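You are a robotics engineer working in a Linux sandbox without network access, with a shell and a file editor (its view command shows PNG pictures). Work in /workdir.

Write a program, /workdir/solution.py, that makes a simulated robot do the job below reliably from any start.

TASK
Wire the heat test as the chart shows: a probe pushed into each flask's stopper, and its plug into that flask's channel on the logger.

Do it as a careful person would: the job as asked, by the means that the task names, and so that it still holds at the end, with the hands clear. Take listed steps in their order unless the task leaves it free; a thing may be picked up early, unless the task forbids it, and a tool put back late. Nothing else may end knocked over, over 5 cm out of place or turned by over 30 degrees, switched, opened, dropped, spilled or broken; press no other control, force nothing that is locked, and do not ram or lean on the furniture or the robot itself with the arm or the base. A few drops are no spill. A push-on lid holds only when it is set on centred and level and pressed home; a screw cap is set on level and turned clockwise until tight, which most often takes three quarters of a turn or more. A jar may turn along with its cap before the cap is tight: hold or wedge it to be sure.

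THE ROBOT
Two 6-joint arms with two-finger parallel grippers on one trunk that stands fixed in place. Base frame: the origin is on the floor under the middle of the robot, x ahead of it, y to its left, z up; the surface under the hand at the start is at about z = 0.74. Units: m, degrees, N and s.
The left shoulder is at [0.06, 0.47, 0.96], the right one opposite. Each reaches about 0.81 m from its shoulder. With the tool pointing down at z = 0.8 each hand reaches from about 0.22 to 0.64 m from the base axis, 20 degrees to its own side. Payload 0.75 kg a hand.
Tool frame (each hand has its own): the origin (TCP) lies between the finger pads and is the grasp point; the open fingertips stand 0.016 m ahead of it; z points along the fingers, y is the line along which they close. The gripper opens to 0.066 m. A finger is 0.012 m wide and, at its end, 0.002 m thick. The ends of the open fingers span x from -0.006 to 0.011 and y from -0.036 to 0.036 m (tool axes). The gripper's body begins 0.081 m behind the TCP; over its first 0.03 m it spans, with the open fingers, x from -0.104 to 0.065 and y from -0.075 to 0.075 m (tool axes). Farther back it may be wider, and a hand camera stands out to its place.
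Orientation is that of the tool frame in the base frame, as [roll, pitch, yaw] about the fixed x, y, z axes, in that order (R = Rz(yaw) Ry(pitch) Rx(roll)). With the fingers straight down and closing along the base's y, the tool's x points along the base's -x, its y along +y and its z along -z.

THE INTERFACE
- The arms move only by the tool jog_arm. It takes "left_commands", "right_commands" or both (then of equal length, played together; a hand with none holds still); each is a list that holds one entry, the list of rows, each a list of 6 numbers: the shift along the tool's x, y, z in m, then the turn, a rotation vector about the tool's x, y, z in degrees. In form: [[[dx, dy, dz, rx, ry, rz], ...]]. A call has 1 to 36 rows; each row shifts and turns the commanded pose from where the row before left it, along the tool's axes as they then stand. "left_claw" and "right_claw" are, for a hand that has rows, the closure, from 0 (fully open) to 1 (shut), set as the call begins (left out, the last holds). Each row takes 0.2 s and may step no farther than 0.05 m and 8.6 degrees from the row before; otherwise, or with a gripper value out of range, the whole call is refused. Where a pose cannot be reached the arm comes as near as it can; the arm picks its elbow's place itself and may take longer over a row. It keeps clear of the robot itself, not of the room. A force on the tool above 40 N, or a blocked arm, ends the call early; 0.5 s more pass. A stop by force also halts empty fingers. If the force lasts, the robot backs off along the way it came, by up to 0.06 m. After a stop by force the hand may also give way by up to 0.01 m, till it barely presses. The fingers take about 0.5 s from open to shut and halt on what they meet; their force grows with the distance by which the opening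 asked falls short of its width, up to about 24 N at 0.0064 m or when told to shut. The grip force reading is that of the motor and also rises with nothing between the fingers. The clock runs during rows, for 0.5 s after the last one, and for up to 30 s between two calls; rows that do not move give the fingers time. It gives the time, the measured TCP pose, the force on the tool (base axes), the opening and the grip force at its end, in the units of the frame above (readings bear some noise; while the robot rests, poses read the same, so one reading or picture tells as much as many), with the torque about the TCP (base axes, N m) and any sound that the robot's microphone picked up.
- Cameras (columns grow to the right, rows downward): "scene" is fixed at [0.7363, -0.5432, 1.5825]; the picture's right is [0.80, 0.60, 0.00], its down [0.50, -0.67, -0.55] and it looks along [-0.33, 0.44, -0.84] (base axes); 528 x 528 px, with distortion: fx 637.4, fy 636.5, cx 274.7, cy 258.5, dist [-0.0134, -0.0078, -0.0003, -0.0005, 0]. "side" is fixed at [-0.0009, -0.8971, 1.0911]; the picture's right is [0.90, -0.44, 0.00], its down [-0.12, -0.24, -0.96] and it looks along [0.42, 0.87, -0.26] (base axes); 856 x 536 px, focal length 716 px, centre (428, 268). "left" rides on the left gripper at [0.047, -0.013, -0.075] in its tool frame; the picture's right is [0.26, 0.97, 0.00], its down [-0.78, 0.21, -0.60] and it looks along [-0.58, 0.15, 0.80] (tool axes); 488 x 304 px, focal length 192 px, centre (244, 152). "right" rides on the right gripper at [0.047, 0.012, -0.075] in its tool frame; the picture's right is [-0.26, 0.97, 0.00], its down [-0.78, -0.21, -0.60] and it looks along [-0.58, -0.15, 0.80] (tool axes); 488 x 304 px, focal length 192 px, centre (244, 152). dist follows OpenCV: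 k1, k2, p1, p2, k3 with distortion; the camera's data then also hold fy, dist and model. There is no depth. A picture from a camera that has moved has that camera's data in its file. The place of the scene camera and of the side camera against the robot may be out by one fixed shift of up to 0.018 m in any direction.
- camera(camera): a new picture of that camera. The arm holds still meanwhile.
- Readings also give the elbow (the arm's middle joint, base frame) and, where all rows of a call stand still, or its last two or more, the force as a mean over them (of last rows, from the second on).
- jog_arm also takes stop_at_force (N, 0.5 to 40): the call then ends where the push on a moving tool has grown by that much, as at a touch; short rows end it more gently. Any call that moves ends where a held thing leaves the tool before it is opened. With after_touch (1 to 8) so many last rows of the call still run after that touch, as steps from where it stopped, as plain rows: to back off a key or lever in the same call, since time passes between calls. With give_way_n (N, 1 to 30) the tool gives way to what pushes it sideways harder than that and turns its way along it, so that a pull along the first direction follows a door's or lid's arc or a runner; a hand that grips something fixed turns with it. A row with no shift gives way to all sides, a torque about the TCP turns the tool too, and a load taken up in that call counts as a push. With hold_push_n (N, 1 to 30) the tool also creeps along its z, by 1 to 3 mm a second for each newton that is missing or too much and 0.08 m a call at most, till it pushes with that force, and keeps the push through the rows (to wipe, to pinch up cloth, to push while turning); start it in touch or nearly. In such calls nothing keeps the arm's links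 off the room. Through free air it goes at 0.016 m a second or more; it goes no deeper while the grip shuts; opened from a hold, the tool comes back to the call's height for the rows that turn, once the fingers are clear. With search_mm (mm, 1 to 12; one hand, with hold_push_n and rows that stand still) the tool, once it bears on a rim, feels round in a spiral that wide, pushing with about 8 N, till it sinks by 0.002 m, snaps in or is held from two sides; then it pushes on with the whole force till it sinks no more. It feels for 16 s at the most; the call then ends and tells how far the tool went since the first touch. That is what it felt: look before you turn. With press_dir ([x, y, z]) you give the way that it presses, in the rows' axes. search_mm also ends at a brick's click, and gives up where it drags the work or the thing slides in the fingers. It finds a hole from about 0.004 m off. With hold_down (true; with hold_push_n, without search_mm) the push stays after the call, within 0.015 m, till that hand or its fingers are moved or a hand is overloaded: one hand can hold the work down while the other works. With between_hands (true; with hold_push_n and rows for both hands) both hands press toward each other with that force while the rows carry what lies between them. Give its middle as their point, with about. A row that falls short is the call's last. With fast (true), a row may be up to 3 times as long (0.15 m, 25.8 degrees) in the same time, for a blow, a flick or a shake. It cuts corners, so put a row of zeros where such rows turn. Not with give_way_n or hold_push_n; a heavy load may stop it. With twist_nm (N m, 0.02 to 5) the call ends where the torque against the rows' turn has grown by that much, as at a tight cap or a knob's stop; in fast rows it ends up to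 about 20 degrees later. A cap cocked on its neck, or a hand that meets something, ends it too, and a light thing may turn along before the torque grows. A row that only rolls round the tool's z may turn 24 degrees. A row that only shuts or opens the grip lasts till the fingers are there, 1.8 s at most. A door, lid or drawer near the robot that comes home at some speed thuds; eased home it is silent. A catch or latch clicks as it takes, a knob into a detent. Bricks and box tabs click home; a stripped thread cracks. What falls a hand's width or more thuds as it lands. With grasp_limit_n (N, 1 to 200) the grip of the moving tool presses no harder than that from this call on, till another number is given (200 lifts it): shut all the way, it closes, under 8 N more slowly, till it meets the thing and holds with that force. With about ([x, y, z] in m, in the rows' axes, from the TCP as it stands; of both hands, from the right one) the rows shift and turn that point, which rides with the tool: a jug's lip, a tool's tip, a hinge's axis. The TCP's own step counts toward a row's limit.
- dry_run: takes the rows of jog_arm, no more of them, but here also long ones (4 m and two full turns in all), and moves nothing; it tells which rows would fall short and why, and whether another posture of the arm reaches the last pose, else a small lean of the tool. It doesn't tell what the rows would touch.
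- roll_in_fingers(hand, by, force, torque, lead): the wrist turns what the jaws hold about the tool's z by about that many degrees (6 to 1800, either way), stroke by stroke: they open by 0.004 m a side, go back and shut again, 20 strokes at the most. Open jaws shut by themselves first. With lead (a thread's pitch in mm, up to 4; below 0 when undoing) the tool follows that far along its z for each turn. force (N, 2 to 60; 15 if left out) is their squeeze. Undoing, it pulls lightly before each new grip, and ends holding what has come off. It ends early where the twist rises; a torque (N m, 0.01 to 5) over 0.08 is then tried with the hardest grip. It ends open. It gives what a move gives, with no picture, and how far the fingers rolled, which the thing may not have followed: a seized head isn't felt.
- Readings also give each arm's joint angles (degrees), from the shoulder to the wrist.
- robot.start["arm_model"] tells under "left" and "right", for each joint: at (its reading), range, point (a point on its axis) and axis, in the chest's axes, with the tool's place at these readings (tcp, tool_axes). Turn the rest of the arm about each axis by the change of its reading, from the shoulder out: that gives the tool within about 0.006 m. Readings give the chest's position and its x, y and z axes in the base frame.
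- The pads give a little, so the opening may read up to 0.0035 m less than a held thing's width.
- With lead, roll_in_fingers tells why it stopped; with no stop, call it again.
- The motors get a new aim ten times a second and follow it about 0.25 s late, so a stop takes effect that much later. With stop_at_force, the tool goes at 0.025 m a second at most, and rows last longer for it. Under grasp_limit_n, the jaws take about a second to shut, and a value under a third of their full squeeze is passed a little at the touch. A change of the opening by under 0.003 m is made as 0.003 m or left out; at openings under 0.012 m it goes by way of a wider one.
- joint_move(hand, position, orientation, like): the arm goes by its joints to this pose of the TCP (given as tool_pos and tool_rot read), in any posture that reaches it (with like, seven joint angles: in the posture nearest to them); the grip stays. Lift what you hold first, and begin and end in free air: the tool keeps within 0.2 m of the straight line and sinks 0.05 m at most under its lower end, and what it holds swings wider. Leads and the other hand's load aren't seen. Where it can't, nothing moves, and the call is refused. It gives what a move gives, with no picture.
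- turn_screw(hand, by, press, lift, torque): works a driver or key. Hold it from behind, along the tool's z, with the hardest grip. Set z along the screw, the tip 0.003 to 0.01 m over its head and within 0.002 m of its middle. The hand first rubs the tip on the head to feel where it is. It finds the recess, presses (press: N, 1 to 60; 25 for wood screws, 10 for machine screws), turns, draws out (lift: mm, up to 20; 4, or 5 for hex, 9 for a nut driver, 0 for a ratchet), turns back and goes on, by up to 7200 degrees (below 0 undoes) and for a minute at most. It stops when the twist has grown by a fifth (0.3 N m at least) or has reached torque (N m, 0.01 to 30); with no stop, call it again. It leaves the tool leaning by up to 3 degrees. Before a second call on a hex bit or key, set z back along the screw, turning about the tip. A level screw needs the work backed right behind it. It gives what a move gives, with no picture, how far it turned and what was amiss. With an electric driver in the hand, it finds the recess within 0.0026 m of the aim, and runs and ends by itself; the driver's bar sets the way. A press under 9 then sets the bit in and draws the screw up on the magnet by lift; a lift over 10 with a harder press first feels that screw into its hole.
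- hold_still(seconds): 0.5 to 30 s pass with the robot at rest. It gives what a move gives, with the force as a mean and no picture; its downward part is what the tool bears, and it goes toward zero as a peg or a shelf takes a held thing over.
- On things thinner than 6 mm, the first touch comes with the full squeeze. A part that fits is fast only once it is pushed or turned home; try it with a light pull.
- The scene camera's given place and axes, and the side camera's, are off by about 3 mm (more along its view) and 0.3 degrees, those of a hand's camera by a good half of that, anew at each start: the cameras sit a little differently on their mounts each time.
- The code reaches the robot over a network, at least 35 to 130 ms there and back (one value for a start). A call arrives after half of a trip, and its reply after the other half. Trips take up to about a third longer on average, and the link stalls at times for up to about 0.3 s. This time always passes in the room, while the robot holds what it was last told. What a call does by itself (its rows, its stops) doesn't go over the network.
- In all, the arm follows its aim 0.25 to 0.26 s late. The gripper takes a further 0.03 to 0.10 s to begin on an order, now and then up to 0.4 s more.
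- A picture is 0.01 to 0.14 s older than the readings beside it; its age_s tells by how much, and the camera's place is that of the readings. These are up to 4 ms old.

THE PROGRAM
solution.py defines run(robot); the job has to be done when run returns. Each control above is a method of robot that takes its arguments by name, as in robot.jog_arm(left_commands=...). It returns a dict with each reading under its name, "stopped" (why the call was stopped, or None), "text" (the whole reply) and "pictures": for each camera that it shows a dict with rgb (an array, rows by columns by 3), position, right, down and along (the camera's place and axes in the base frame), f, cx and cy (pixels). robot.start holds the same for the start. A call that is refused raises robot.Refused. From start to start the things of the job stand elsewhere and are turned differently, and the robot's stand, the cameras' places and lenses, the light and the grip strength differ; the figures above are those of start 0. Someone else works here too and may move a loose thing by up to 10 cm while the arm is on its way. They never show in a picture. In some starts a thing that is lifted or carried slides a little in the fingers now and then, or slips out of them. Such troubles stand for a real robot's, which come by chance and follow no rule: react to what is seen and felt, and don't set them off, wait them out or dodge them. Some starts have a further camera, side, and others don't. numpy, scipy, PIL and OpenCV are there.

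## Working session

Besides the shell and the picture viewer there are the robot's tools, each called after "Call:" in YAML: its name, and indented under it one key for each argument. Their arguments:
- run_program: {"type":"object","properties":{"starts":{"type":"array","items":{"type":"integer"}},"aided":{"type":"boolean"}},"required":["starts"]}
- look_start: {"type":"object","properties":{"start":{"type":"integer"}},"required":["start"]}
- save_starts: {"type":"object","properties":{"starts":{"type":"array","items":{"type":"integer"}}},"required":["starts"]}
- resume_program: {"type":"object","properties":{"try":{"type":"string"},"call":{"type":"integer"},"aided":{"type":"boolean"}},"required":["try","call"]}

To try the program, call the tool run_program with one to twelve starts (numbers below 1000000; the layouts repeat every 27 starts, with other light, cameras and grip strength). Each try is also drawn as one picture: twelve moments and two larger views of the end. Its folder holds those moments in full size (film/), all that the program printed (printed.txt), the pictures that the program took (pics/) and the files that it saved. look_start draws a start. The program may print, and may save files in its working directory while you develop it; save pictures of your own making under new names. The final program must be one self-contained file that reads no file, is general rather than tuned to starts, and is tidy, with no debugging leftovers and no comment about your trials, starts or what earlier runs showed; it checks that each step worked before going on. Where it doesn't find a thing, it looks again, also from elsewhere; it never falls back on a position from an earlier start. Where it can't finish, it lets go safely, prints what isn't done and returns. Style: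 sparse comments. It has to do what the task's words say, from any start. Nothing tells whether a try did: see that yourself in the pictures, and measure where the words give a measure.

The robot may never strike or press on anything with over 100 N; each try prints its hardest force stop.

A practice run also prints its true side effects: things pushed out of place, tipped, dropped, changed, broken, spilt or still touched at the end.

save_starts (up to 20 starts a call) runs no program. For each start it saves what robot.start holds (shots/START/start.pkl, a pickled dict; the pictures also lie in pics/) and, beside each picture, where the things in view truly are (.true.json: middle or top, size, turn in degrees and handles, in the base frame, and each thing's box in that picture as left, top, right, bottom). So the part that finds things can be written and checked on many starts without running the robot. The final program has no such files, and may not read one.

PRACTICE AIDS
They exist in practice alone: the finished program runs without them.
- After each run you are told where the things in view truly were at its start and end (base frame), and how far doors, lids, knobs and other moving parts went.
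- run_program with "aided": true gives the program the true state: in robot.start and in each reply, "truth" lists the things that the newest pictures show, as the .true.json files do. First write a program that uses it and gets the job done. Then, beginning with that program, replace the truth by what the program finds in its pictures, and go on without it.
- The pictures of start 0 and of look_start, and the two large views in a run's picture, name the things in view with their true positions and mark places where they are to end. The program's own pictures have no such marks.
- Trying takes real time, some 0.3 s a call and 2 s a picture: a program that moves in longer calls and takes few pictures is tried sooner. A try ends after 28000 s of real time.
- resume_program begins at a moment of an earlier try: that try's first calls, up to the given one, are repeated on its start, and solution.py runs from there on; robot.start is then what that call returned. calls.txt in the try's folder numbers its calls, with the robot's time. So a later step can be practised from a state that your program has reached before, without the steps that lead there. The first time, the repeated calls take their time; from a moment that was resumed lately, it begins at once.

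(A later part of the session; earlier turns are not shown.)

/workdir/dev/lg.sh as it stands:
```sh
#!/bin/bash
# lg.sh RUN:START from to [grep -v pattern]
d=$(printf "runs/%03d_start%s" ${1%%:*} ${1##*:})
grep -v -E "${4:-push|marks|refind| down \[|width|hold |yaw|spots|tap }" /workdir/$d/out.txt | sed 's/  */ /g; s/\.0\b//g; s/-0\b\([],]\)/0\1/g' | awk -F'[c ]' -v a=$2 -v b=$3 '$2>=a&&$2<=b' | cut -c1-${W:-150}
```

```bash
cd /workdir && ls src dev | head -100 && wc -l src/*.py && W=170 dev/lg.sh 50:113 57 120 | head -80
```

```text
dev:
__pycache__
ba.py
bench.py
calls.py
camfit.py
cases.pkl
crop.py
e1.py
e10.py
e10_body.py
e11.py
e12.py
e13.py
e13_body.py
e2.py
e3.py
e4.py
e5.py
e6.py
e7.py
e8.py
e9.py
ed1.py
ed10.py
ed11.py
ed12.py
ed13.py
ed14.py
ed15.py
ed16.py
ed17.py
ed18.py
ed19.py
ed2.py
ed20.py
ed21.py
ed22.py
ed23.py
ed24.py
ed25.py
ed3.py
ed4.py
ed5.py
ed6.py
ed7.py
ed8.py
ed9.py
errfit.py
errfit2.py
head.py
jump.py
lg.sh
lib0.py
mkcases.py
mont.py
mount.py
off.py
ortho.py
pc.py
pv.py
pz.py
res.py
side.py
src_ctx10a
src_ctx11a
src_ctx12a
src_ctx4
src_ctx5
src_ctx7
src_ctx8
src_ctx9a
src_ctx9b
sub.py
t1.py
t10.py
t11.py
t12.py
t13.py
t14.py
t15.py
t16.py
t17.py
t18.py
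t19.py
t2.py
t20.py
t21.py
t22.py
t23.py
t24.py
t25.py
t26.py
t27.py
t28.py
t29.py
t3.py
t30.py
t31.py
t32.py
    86 src/a_geom.py
   191 src/b_arm.py
   154 src/c_shot.py
   297 src/d_find.py
   115 src/d_read.py
   225 src/e_room.py
   222 src/f_grasp.py
   289 src/g_fit.py
   221 src/h_loose.py
   234 src/i_job.py
  2034 total
[c60 p27] bear 0.02 [12. -2. -1.] [-6.1 -8.3 2.9] None
[c62 p28] bear 0.03 [17. -1. -2.] [ -6.2 -11.3 2.9] None
[c64 p29] bear 0.039999999999999994 [11. 21. -0.] [-5.5 -7. 2.8] None
[c66 p30] bear 0.049999999999999996 [13. 27. -0.] [-5.5 -7.9 3. ] None
[c68 p31] bear 0.06 [19. 29. -2.] [ -5.6 -11. 3.2] None
[c70 p32] bear 0.06999999999999999 [18. 39. -2.] [ -6.2 -11.4 2.6] None
[c72 p33] bear 0.07999999999999999 [28. 40. -4.] [ -7.5 -14.1 2.8] None
[c74 p34] bear 0.09 [35. 41. -3.] [ -7.4 -17.1 3.3] None
[c76 p35] bear 0.09 [34. 40. -2.] [ 5.3 -12. -4.9] None
[c78 p36] bear 0.09 [46. 42. 11.] [ -8.2 -15.8 2.8] None
[c80 p37] bear 0.09 [56. 50. 13.] [ -6.7 -11.9 2.6] None
[c82 p38] bear 0.09 [68. 52. 14.] [ -6.8 -11. 3.4] None
[c84 p39] bear 0.09 [79. 54. 14.] [ -6.7 -11. 1.8] None
[c86 p40] bear 0.09 [79. 54. -2.] [ -6.5 -11.1 2.3] None
[c95 p41] logger 0.76 [ 6. 46.] 10
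[c97 p42] scan plug 1 looks; {0: [0, 0], 1: [0, -1], 2: [0, 1], 3: [-1, 1], 4: [10, 36]} 5
[c102 p43] bear 0.02 [10. -3. 4.] [-5.3 -6.6 2.5] None
[c104 p44] bear 0.03 [15. -3. 4.] [-5.7 -9. 3.6] None
[c106 p45] bear 0.039999999999999994 [21. -3. 3.] [ -6. -11.4 3.5] None
[c108 p46] bear 0.049999999999999996 [25. -3. 2.] [ -5.7 -15.2 2.9] None
[c110 p47] bear 0.06 [30. -3. 2.] [ -4.4 -15.2 3.6] None
[c112 p48] bear 0.06999999999999999 [35. -2. 2.] [ -6.4 -17.1 2.9] None
[c113 p48] Going on although the right arm was stopped (stopped in row 3 (right hand): the arm was blocked (hand on something outside); the commanded pose is now the meas
[c113 p48] tilts plug [43, 46, 40]
[c113 p48] tilts probe [43, 46, 40]
[c113 p48] Traceback (most recent call last):
[c113 p48] 
```

```bash
cd /workdir && ls runs/050_start113 2>/dev/null | head; python3 dev/pv.py 0.9 2 50:113/26 27 34 40 41 48; cat dev/pv.py | head -30
```

```text
calls.txt
film
film.png
out.txt
pics
printed.txt
rec.pkl
solution.py
# pv.py [scale cols] RUN:START/pic ...   (pic numbers as in out.txt)
exec(open('/workdir/dev/off.py').read())
a=sys.argv[1:]; scale,cols=float(a[0]),int(a[1]); ims=[]; R={}; lab=[]
for t in a[2:]:
    if '/' in t: d,t=t.split('/')
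    if d not in R: r=Replay(d); R[d]=r,[i for i,l in enumerate(r.log) if l[0]=='camera']
    r,idx=R[d]; ims.append(list(r.reply(idx[int(t)-1])['pictures'].values())[0]['rgb']); lab.append(d+'/'+t)
show(ims,cols,scale,labels=lab)
```

View /workdir/v/a.png

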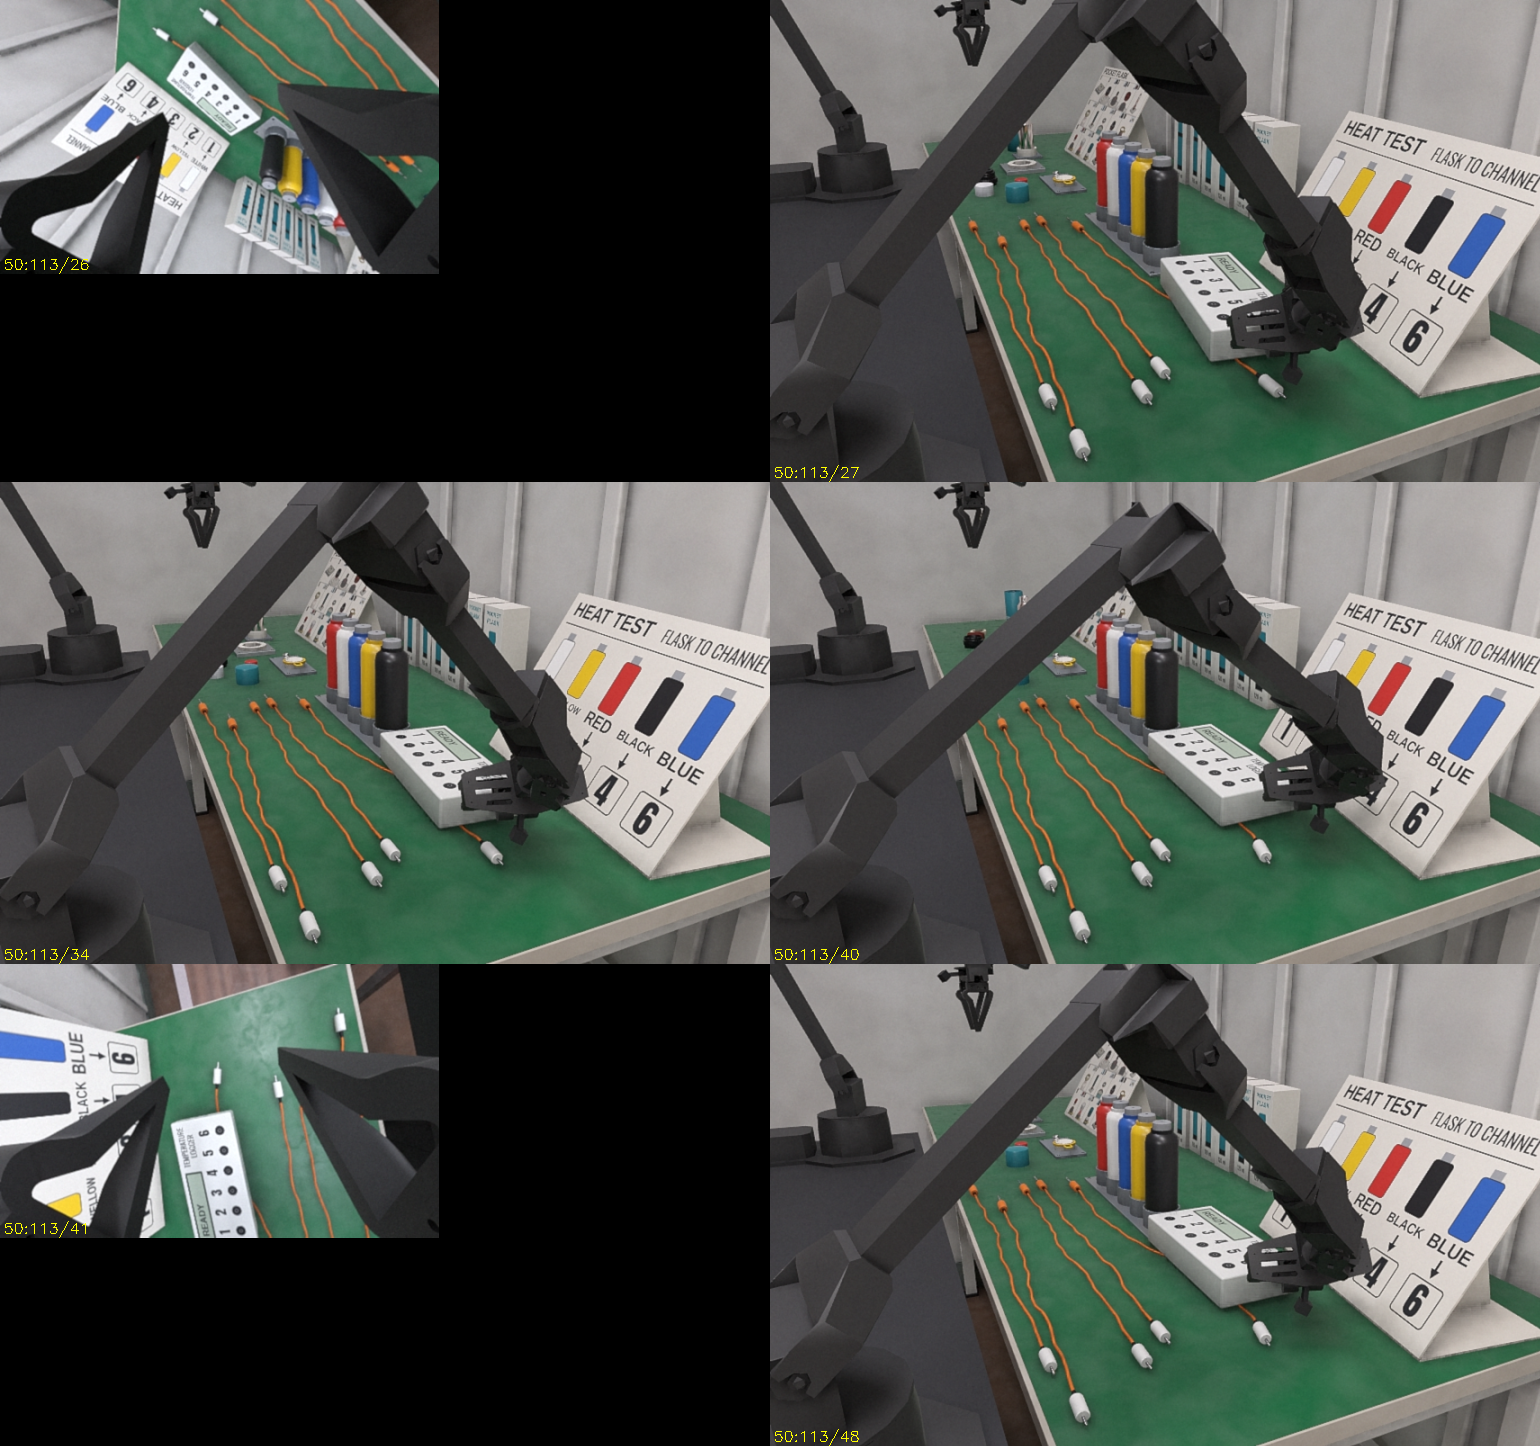

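```bash
cd /workdir && mkdir -p dev/src_ctx12b && cp src/*.py dev/src_ctx12b/ && cp dev/src_ctx12a/*.py src/ && python3 build.py final && cat build.py && cat src/a_geom.py src/b_arm.py src/c_shot.py
```

```text
import sys,glob
src=''.join(open(f).read() for f in sorted(glob.glob('/workdir/src/*.py')))
if __name__=='__main__':
    if sys.argv[1]=='final':
        import re
        src=re.sub(r'^ *debug\(.*\n','',src,flags=re.M)
    else:
        src+='\ndebug=print\n'+(open(sys.argv[2]).read() if len(sys.argv)>2 and sys.argv[2]!='-' else '')+open('/workdir/dev/head.py').read()+'\nRESUME=%r\n'%(sys.argv[3:] or None)
    open('/workdir/solution.py','w').write(src)
"""Wires the heat test: each lead's plug into a logger channel, its probe into that channel's flask."""
from collections import Counter, defaultdict, namedtuple
from itertools import combinations

import cv2
import numpy as np
from scipy import ndimage
from scipy.optimize import least_squares, linear_sum_assignment
from scipy.spatial import KDTree
from scipy.spatial.transform import Rotation
from scipy.special import expit

X, Y, Z = np.eye(3)
DEG = np.pi / 180


class Trouble(Exception):
    """A step did not work out."""


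def unit(v):
    return v / np.linalg.norm(v, axis=-1, keepdims=True)


def length(v):
    return np.linalg.norm(v, axis=-1)


def heading(angle):
    return np.stack([np.cos(angle), np.sin(angle), 0 * np.asarray(angle)], -1)


def wrap(angle):
    return (angle + np.pi) % (2 * np.pi) - np.pi


def turn(axis, angle):
    """Rotation matrices about one unit axis."""
    k = np.cross(np.eye(3), axis)
    angle = np.asarray(angle, float)[..., None, None]
    return np.eye(3) + np.sin(angle) * k + (1 - np.cos(angle)) * (k @ k)


def rotation(vector):
    return Rotation.from_rotvec(vector).as_matrix()


def rotation_vector(R):
    return Rotation.from_matrix(R).as_rotvec()


def pose(p, R=np.eye(3)):
    p = np.asarray(p, float)
    T = np.zeros(np.broadcast_shapes(p.shape[:-1], R.shape[:-2]) + (4, 4))
    T[..., :3, :3], T[..., :3, 3], T[..., 3, 3] = R, p, 1
    return T


def inverse(T):
    R = np.swapaxes(T[..., :3, :3], -1, -2)
    return pose(-(R @ T[..., :3, 3:])[..., 0], R)


def apply(T, points):
    return np.asarray(points) @ np.swapaxes(T[..., :3, :3], -1, -2) + (
        T[..., None, :3, 3] if T.ndim > 2 and np.ndim(points) > 1 else T[..., :3, 3])


def shifted(T, by):
    return pose(by) @ T


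def backed_off(T, height):
    """The higher tool pose from which the hand comes down without moving along its line of closing."""
    across = T[..., :3, 1]
    return shifted(T, height * unit(Z - across * across[..., 2:]))


def placed(tool_point, at, R):
    """The tool pose with orientation R that puts a point of the tool frame at a place."""
    return pose(at - R @ tool_point, R)


def aimed(yaw, tilt, bank=0.0):
    """Fingers down, then tilted forward, banked and yawed."""
    return turn(Z, yaw) @ turn(X, bank) @ turn(Y, -np.asarray(tilt)) @ np.diag([-1.0, 1, -1])


class Kinematics:
    """Closed-form model of one arm; angles are waist, shoulder, elbow, roll, pitch, roll."""
    SIGN = np.array([-1, 1, 1, -1, 1, -1])
    FLANGE = turn(Y, np.pi / 2)

    def __init__(self, model, chest):
        moving = [i for i, (low, high) in enumerate(model['range']) if high > low]
        points = np.array(model['point'])[moving] + chest
        tool = pose(model['tcp'] + chest, np.array(model['tool_axes']).T)
        self.shoulder = points[1]
        self.links = length(np.diff([points[1], points[2], points[4], tool[:3, 3]], axis=0))
        zero = self.solve(tool) - self.SIGN * np.radians(model['at'])[moving]
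        zero[[0, 3, 4, 5]] = 0
        limits = np.radians(model['range'])[moving] * self.SIGN[:, None] + zero[:, None]
        self.low, self.high = np.sort(limits).T

    def joints(self, q):
        """Elbow, wrist and tool pose."""
        q = np.moveaxis(q, -1, 0)
        R = turn(Z, q[0]) @ turn(Y, q[1])
        elbow = self.shoulder + self.links[0] * R[..., 0]
        R = R @ turn(Y, q[2])
        wrist = elbow + self.links[1] * R[..., 0]
        R = R @ turn(X, q[3]) @ turn(Y, q[4]) @ turn(X, q[5])
        return elbow, wrist, pose(wrist + self.links[2] * R[..., 0], R @ self.FLANGE)

    def tool(self, q):
        return self.joints(q)[2]

    def solve(self, T):
        """Elbow-up angles with a positive wrist pitch; nan where the arm is too short."""
        a, b, c = self.links
        w = T[..., :3, 3] - c * T[..., :3, 2] - self.shoulder
        d = length(w)
        with np.errstate(invalid='ignore'):
            q0 = np.arctan2(w[..., 1], w[..., 0])
            q1 = -np.arcsin(w[..., 2] / d) - np.arccos((a * a + d * d - b * b) / (2 * a * d))
            q2 = np.arccos((d * d - a * a - b * b) / (2 * a * b))
            M = turn(Y, -q1 - q2) @ turn(Z, -q0) @ T[..., :3, :3] @ self.FLANGE.T
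            return np.stack([q0, q1, q2, np.arctan2(M[..., 1, 0], -M[..., 2, 0]),
                             np.arccos(np.clip(M[..., 0, 0], -1, 1)),
                             np.arctan2(M[..., 0, 1], M[..., 0, 2])], -1)

    def room(self, q):
        """Least angle left before a joint limit, a straight elbow or a straight wrist."""
        room = np.minimum(np.minimum(q - self.low, self.high - q).min(-1),
                          np.minimum(q[..., 2], q[..., 4]) - 8 * DEG)
        return np.nan_to_num(room, nan=-1.0)


class Arm:
    """One arm with its calibration; poses are true poses in the base frame."""
    OPENING = 0.066
    FRICTION = np.array([0.12, 0.72, 0.36, 0.18, 0.26, 0.08]) * DEG
    GIVE = np.array([0.2, 0.21, 0.19, 0.95, 0.39, 2.5]) * DEG  # for each N m

    def __init__(self, robot, side):
        self.robot, self.side = robot, side
        self.sign = 1 if side == 'left' else -1
        start = robot.start
        self.kin = Kinematics(start['arm_model'][side], np.array(start['chest position']))
        self.calibration = np.zeros(15)
        self.read(start)
        self.aim = self.q.copy()
        self.drag = np.zeros(6)
        self.mount = self.lens = None
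        self.trail, self.offsets = [], []

    def read(self, reply):
        R = Rotation.from_euler('xyz', reply[self.side + '_tool_rot'], degrees=True).as_matrix()
        self.q = self.kin.solve(pose(reply[self.side + '_tool_pos'], R))
        self.width = reply[self.side + '_gripper_width']
        self.force = np.array(reply[self.side + '_wrist_force'])
        self.snapped = 'snap' in str(reply.get('heard'))

    def holds(self):
        return 0.0112 < self.width < 0.0155

    def losing_grip(self):
        """Whether the pads have come past the widest line of the round part between them."""
        return self.width < 0.01225

    def tool(self, q=None, calibration=None):
        c = self.calibration if calibration is None else calibration
        return shifted(self.kin.tool((self.q if q is None else q) + c[:6]), c[6:9])

    def eye(self, calibration=None):
        """The camera's pose in the tool frame."""
        c = self.calibration if calibration is None else calibration
        return self.mount @ pose(c[9:12], rotation(c[12:]))

    def solve(self, T):
        return self.kin.solve(shifted(T, -self.calibration[6:9])) - self.calibration[:6]

    def send(self, aims, width=None):
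        """Play a list of commanded joint angles."""
        options = {} if width is None else {self.side + '_claw': float(np.clip(1 - width / self.OPENING, 0, 1))}
        for first in range(0, len(aims), 36):
            part = np.array(aims[first:first + 36])
            poses = self.kin.tool(np.vstack([self.aim, part]))
            steps = inverse(poses[:-1]) @ poses[1:]
            rows = np.hstack([steps[:, :3, 3], rotation_vector(steps[:, :3, :3]) / DEG])
            lead = self.aim - self.q
            try:
                reply = self.robot.jog_arm(**{self.side + '_commands': [rows.tolist()]}, **options)
            except self.robot.Refused as refusal:
                raise Trouble(f'a move was refused ({refusal})')
            self.read(reply)
            self.aim = part[-1]
            self.drag = np.clip(self.drag + self.aim - self.q - lead, -self.FRICTION, self.FRICTION)
            if reply['stopped']:
                self.aim, self.drag = self.q.copy(), np.zeros(6)
                raise Trouble(f"the {self.side} arm was stopped ({reply['stopped']})")

    def steps_to(self, q, step):
        """Joint-space steps from the present command to q."""
        count = 1
        while True:
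            aims = np.linspace(self.aim, q, count + 1)
            T = self.kin.tool(aims)
            steps = inverse(T[:-1]) @ T[1:]
            need = max(length(steps[:, :3, 3]).max() / step, np.abs(aims[1] - aims[0]).max() / (8 * DEG),
                       length(rotation_vector(steps[:, :3, :3])).max() / min(7.5 * DEG, 5 * step))
            if need <= 1:
                return aims[1:]
            count = max(count + 1, int(count * need))

    def move(self, q, step=0.03, sag=None):
        """Go to joint angles, leading each joint by its friction and its sag."""
        if not self.kin.room(q) > -6 * DEG:
            raise Trouble(f'a pose is out of reach of the {self.side} arm')
        error = q - self.q
        drag = self.drag + (np.sign(error) * self.FRICTION - self.drag) * np.minimum(abs(error) / (0.1 * DEG), 1)
        if sag is None:
            sag = self.sag() * (1 if abs(error).max() < 6 * DEG else 0.3)
        self.send(self.steps_to(q + drag + sag, step))
        if length(self.tool()[:3, 3] - self.tool(q)[:3, 3]) > 0.04:
            self.relax(np.clip(sag, -1.5 * DEG, 1.5 * DEG))
            raise Trouble(f'the {self.side} arm was held back')

    def glide(self, T, step=0.01):
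        self.move(self.solve(T), step)

    def settle(self, T, point, within, tries=3):
        """Correct until a point of the tool frame is where this pose puts it, or the hand bears on something."""
        for _ in range(tries):
            if length(apply(self.tool(), point) - apply(T, point)) < within or self.force[2] > 9:
                break
            self.glide(T, 0.004)

    def land(self, T, point):
        """Come down to a pose in short steps, or rest lightly on what the hand meets before it."""
        sag = self.sag()
        for _ in range(7):
            gap = apply(self.tool(), point) - apply(T, point)
            if length(gap) < 0.0015:
                break
            self.glide(shifted(T, max(gap[2] - 0.0025, 0) * Z), 0.004)
            if self.force[2] > 9:
                self.relax(sag)
                break

    def sag(self):
        """How far the command leads the joints, friction aside."""
        return self.aim - self.q - self.drag

    def sag_under(self, point, force):
        """The further sag with which a point of the tool frame exerts a force."""
        levers = (apply(self.tool(self.q + 1e-5 * np.eye(6)), point) - apply(self.tool(), point)) / 1e-5
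        return self.GIVE * (levers @ force)

    def relax(self, sag):
        """Take back any push that the command has built up since it had this sag."""
        self.send(self.steps_to(self.q + sag, 0.012))
        self.drag = np.zeros(6)

    def jaws(self, width):
        try:
            self.send([self.aim] * 4, width)
        except Trouble:  # fingers that scrape along something may set off a stop
            self.send([self.aim] * 4, width)

    def shoot(self):
        picture = self.robot.camera(camera=self.side)['pictures'][self.side]
        if self.mount is None:
            self.mount = inverse(self.kin.tool(self.q)) @ camera_pose(picture)
        shot = Shot(self, picture)
        self.lens = self.lens or shot
        return shot


def camera_pose(picture):
    axes = np.c_[picture['right'], picture['down'], picture['along']]
    return pose(picture['position'], Rotation.from_matrix(axes).as_matrix())


class Shot:
    """A picture of a hand camera."""

    def __init__(self, arm, picture):
        self.arm, self.width = arm, arm.width
        self.rgb = np.asarray(picture['rgb'], np.float32)
        self.f, self.centre = picture['f'], np.array([picture['cx'] - 0.5, picture['cy'] - 0.5])
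        self.q = arm.kin.solve(camera_pose(picture) @ inverse(arm.mount))
        self.locate()

    def locate(self):
        self.tool = self.arm.tool(self.q)
        self.pose = self.tool @ self.arm.eye()
        self.origin = self.pose[:3, 3]

    def sight(self, pixels):
        """Lines of sight in the camera's frame."""
        flat = (np.asarray(pixels) - self.centre) / self.f
        return unit(np.concatenate([flat, np.ones_like(flat[..., :1])], -1))

    def rays(self, pixels):
        return self.sight(pixels) @ self.pose[:3, :3].T

    def project(self, points):
        p = (points - self.origin) @ self.pose[:3, :3]
        return self.centre + self.f * p[..., :2] / np.maximum(p[..., 2:], 1e-3)

    def at_height(self, pixels, z):
        rays = self.rays(pixels)
        return self.origin + rays * (z - self.origin[2]) / rays[..., 2:]

    def free(self, pixels):
        """Which pixels lie in the picture and clear of the fingers."""
        eye = self.arm.eye()
        rays, (x, y, z) = self.sight(pixels) @ eye[:3, :3].T, eye[:3, 3]
        near = (0.015 - 0.36 * z - x) / np.minimum(rays[..., 0] + 0.36 * rays[..., 2], -1e-3)
        far = (-0.010 + 0.36 * z - x) / np.minimum(rays[..., 0] - 0.36 * rays[..., 2], -1e-3)
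        aside = np.maximum(*(abs(y + t * rays[..., 1]) - 0.08 * (0.016 - z - t * rays[..., 2]) for t in (near, far)))
        inside = (abs(pixels - self.centre) < self.centre - 1).all(-1)
        return inside & ((z + near * rays[..., 2] > 0.021) | (aside < self.width / 2 - 0.0003))

    def sees(self, points):
        return self.free(self.project(points))

    def sample(self, points, image=None):
        """Colours where these points appear."""
        pixels = self.project(points).astype(np.float32)
        image = self.rgb if image is None else image
        grid = pixels if pixels.ndim == 3 else pixels.reshape(-1, 1, 2)
        values = cv2.remap(image, grid, None, cv2.INTER_LINEAR, borderMode=cv2.BORDER_REPLICATE)
        return values.reshape(pixels.shape[:-1] + image.shape[2:])


def features(shot):
    grey = np.sqrt(shot.rgb.mean(2) * 255).astype(np.uint8)
    sift = cv2.SIFT_create(contrastThreshold=0.02, enable_precise_upscale=True)
    points, words = sift.detectAndCompute(grey, None)
    pixels = np.array([p.pt for p in points])
    keep = shot.free(pixels) & shot.free(pixels + [0, 6]) & np.array([p.size < 9 for p in points])
    words = words[keep]
    return shot.sight(pixels[keep]), np.sqrt(words / words.sum(1, keepdims=True))


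def calibrate(arms, shots):
    """Fit joint offsets, base shifts and camera mounts so that matched lines of sight meet.

    Returns the points where they meet.
    """
    found = [features(shot) for shot in shots]
    first, second, a, b = [], [], [], []
    for i, (sights_i, words_i) in enumerate(found):
        for j, (sights_j, words_j) in enumerate(found[:i]):
            gap = np.sqrt(np.maximum(2 - 2 * words_i @ words_j.T, 0))
            best, own = gap.argmin(1), np.arange(len(gap))
            two = np.partition(gap, 1, axis=1)
            good = (two[:, 0] < 0.8 * two[:, 1]) & (gap.argmin(0)[best] == own)
            if good.sum() >= 8:
                first += [i] * good.sum()
                second += [j] * good.sum()
                a.append(sights_i[good])
                b.append(sights_j[best[good]])
    if not a:
        raise Trouble('no features to calibrate the arms')
    first, second, a, b = np.array(first), np.array(second), np.vstack(a), np.vstack(b)
    owner = np.array([arms.index(shot.arm) for shot in shots])
    q = np.array([shot.q for shot in shots])
    spread = np.tile(np.r_[np.radians([0.8, 0.4, 0.4, 2.2, 1.6, 2.8]), [0.0007] * 3,
                           0.0012, 0.0012, 0.0022, [0.18 * DEG] * 3], len(arms))

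    def lines(x):
        cameras = np.zeros((len(shots), 4, 4))
        for k, (arm, c) in enumerate(zip(arms, (x * spread).reshape(len(arms), -1))):
            cameras[owner == k] = arm.tool(q[owner == k], c) @ arm.eye(c)
        u = np.einsum('nij,nj->ni', cameras[first, :3, :3], a)
        v = np.einsum('nij,nj->ni', cameras[second, :3, :3], b)
        return cameras[first, :3, 3], cameras[second, :3, 3] - cameras[first, :3, 3], u, v

    def misses(x):
        _, base, u, v = lines(x)
        across = np.cross(base, u), np.cross(base, v)
        return shots[0].f * (across[0] * v).sum(1) / np.hypot(*map(length, across))

    x = np.zeros(len(spread))
    for scale in np.geomspace(8, 0.5, 16):
        miss = misses(x)
        slope = np.stack([(misses(x + 1e-3 * e) - miss) / 1e-3 for e in np.eye(len(x))], 1)
        weight = 1 / (1 + (miss / scale) ** 2) ** 2 / (2 * scale) ** 2
        x -= np.linalg.solve(slope.T * weight @ slope + np.eye(len(x)), slope.T * weight @ miss + x)
    for arm, c in zip(arms, (x * spread).reshape(len(arms), -1)):
        arm.calibration = c
    for shot in shots:
        shot.locate()
    agree = abs(misses(x)) < 1
    debug('calibration', len(agree), agree.sum(), np.median(abs(misses(x)[agree])), '\n', (x * spread).reshape(2, -1) / ([DEG] * 6 + [1e-3] * 6 + [DEG] * 3))
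    if min((agree & (owner[first] == k) & (owner[second] == k)).sum() for k in range(len(arms))) < 150:
        raise Trouble('too few features to calibrate the arms')
    origin, base, u, v = lines(x)
    normal = np.cross(u, v)
    depth = (np.cross(base, v) * normal).sum(1) / (normal ** 2).sum(1)
    return (origin + u * depth[:, None])[agree & (depth > 0.05) & (length(normal) > 0.15)]


def sheet(origin, down, right, size, step):
    """A grid of points on a plane."""
    rows, columns = (np.arange(0, side, step) for side in size)
    return origin + rows[:, None, None] * down + columns[:, None] * right


def level_sheet(centre, half, step):
    half = np.broadcast_to(half, 2)
    return sheet(centre - np.r_[half, 0], X, Y, 2 * half, step)


def mosaic(shots, points, count=5, room=None):
    """The look of a plane: the median of the sharpest views of each point, nan where unseen."""
    normal = unit(np.cross(points[1, 0] - points[0, 0], points[0, 1] - points[0, 0]))
    worth = np.array([shot.sees(points) * abs((points - shot.origin) @ normal) / length(points - shot.origin) ** 2
                      for shot in shots], np.float32)
    if room:
        for shot, value in zip(shots, worth):
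            value *= cv2.resize(room.in_sight(shot.origin, points[4::8, 4::8]).astype(np.float32), value.shape[::-1]) > 0.9
    best = np.argsort(-worth, 0)[:count]
    colours = np.take_along_axis(np.array([shot.sample(points) for shot in shots]), best[..., None], 0)
    seen = np.take_along_axis(worth, best, 0) > 0
    colours = np.sort(np.where(seen[..., None], colours, np.nan), 0)
    middle = np.maximum(seen.sum(0) - 1, 0)[None, ..., None] / 2
    return sum(np.take_along_axis(colours, f(middle).astype(int), 0)[0] for f in (np.floor, np.ceil)) / 2
```

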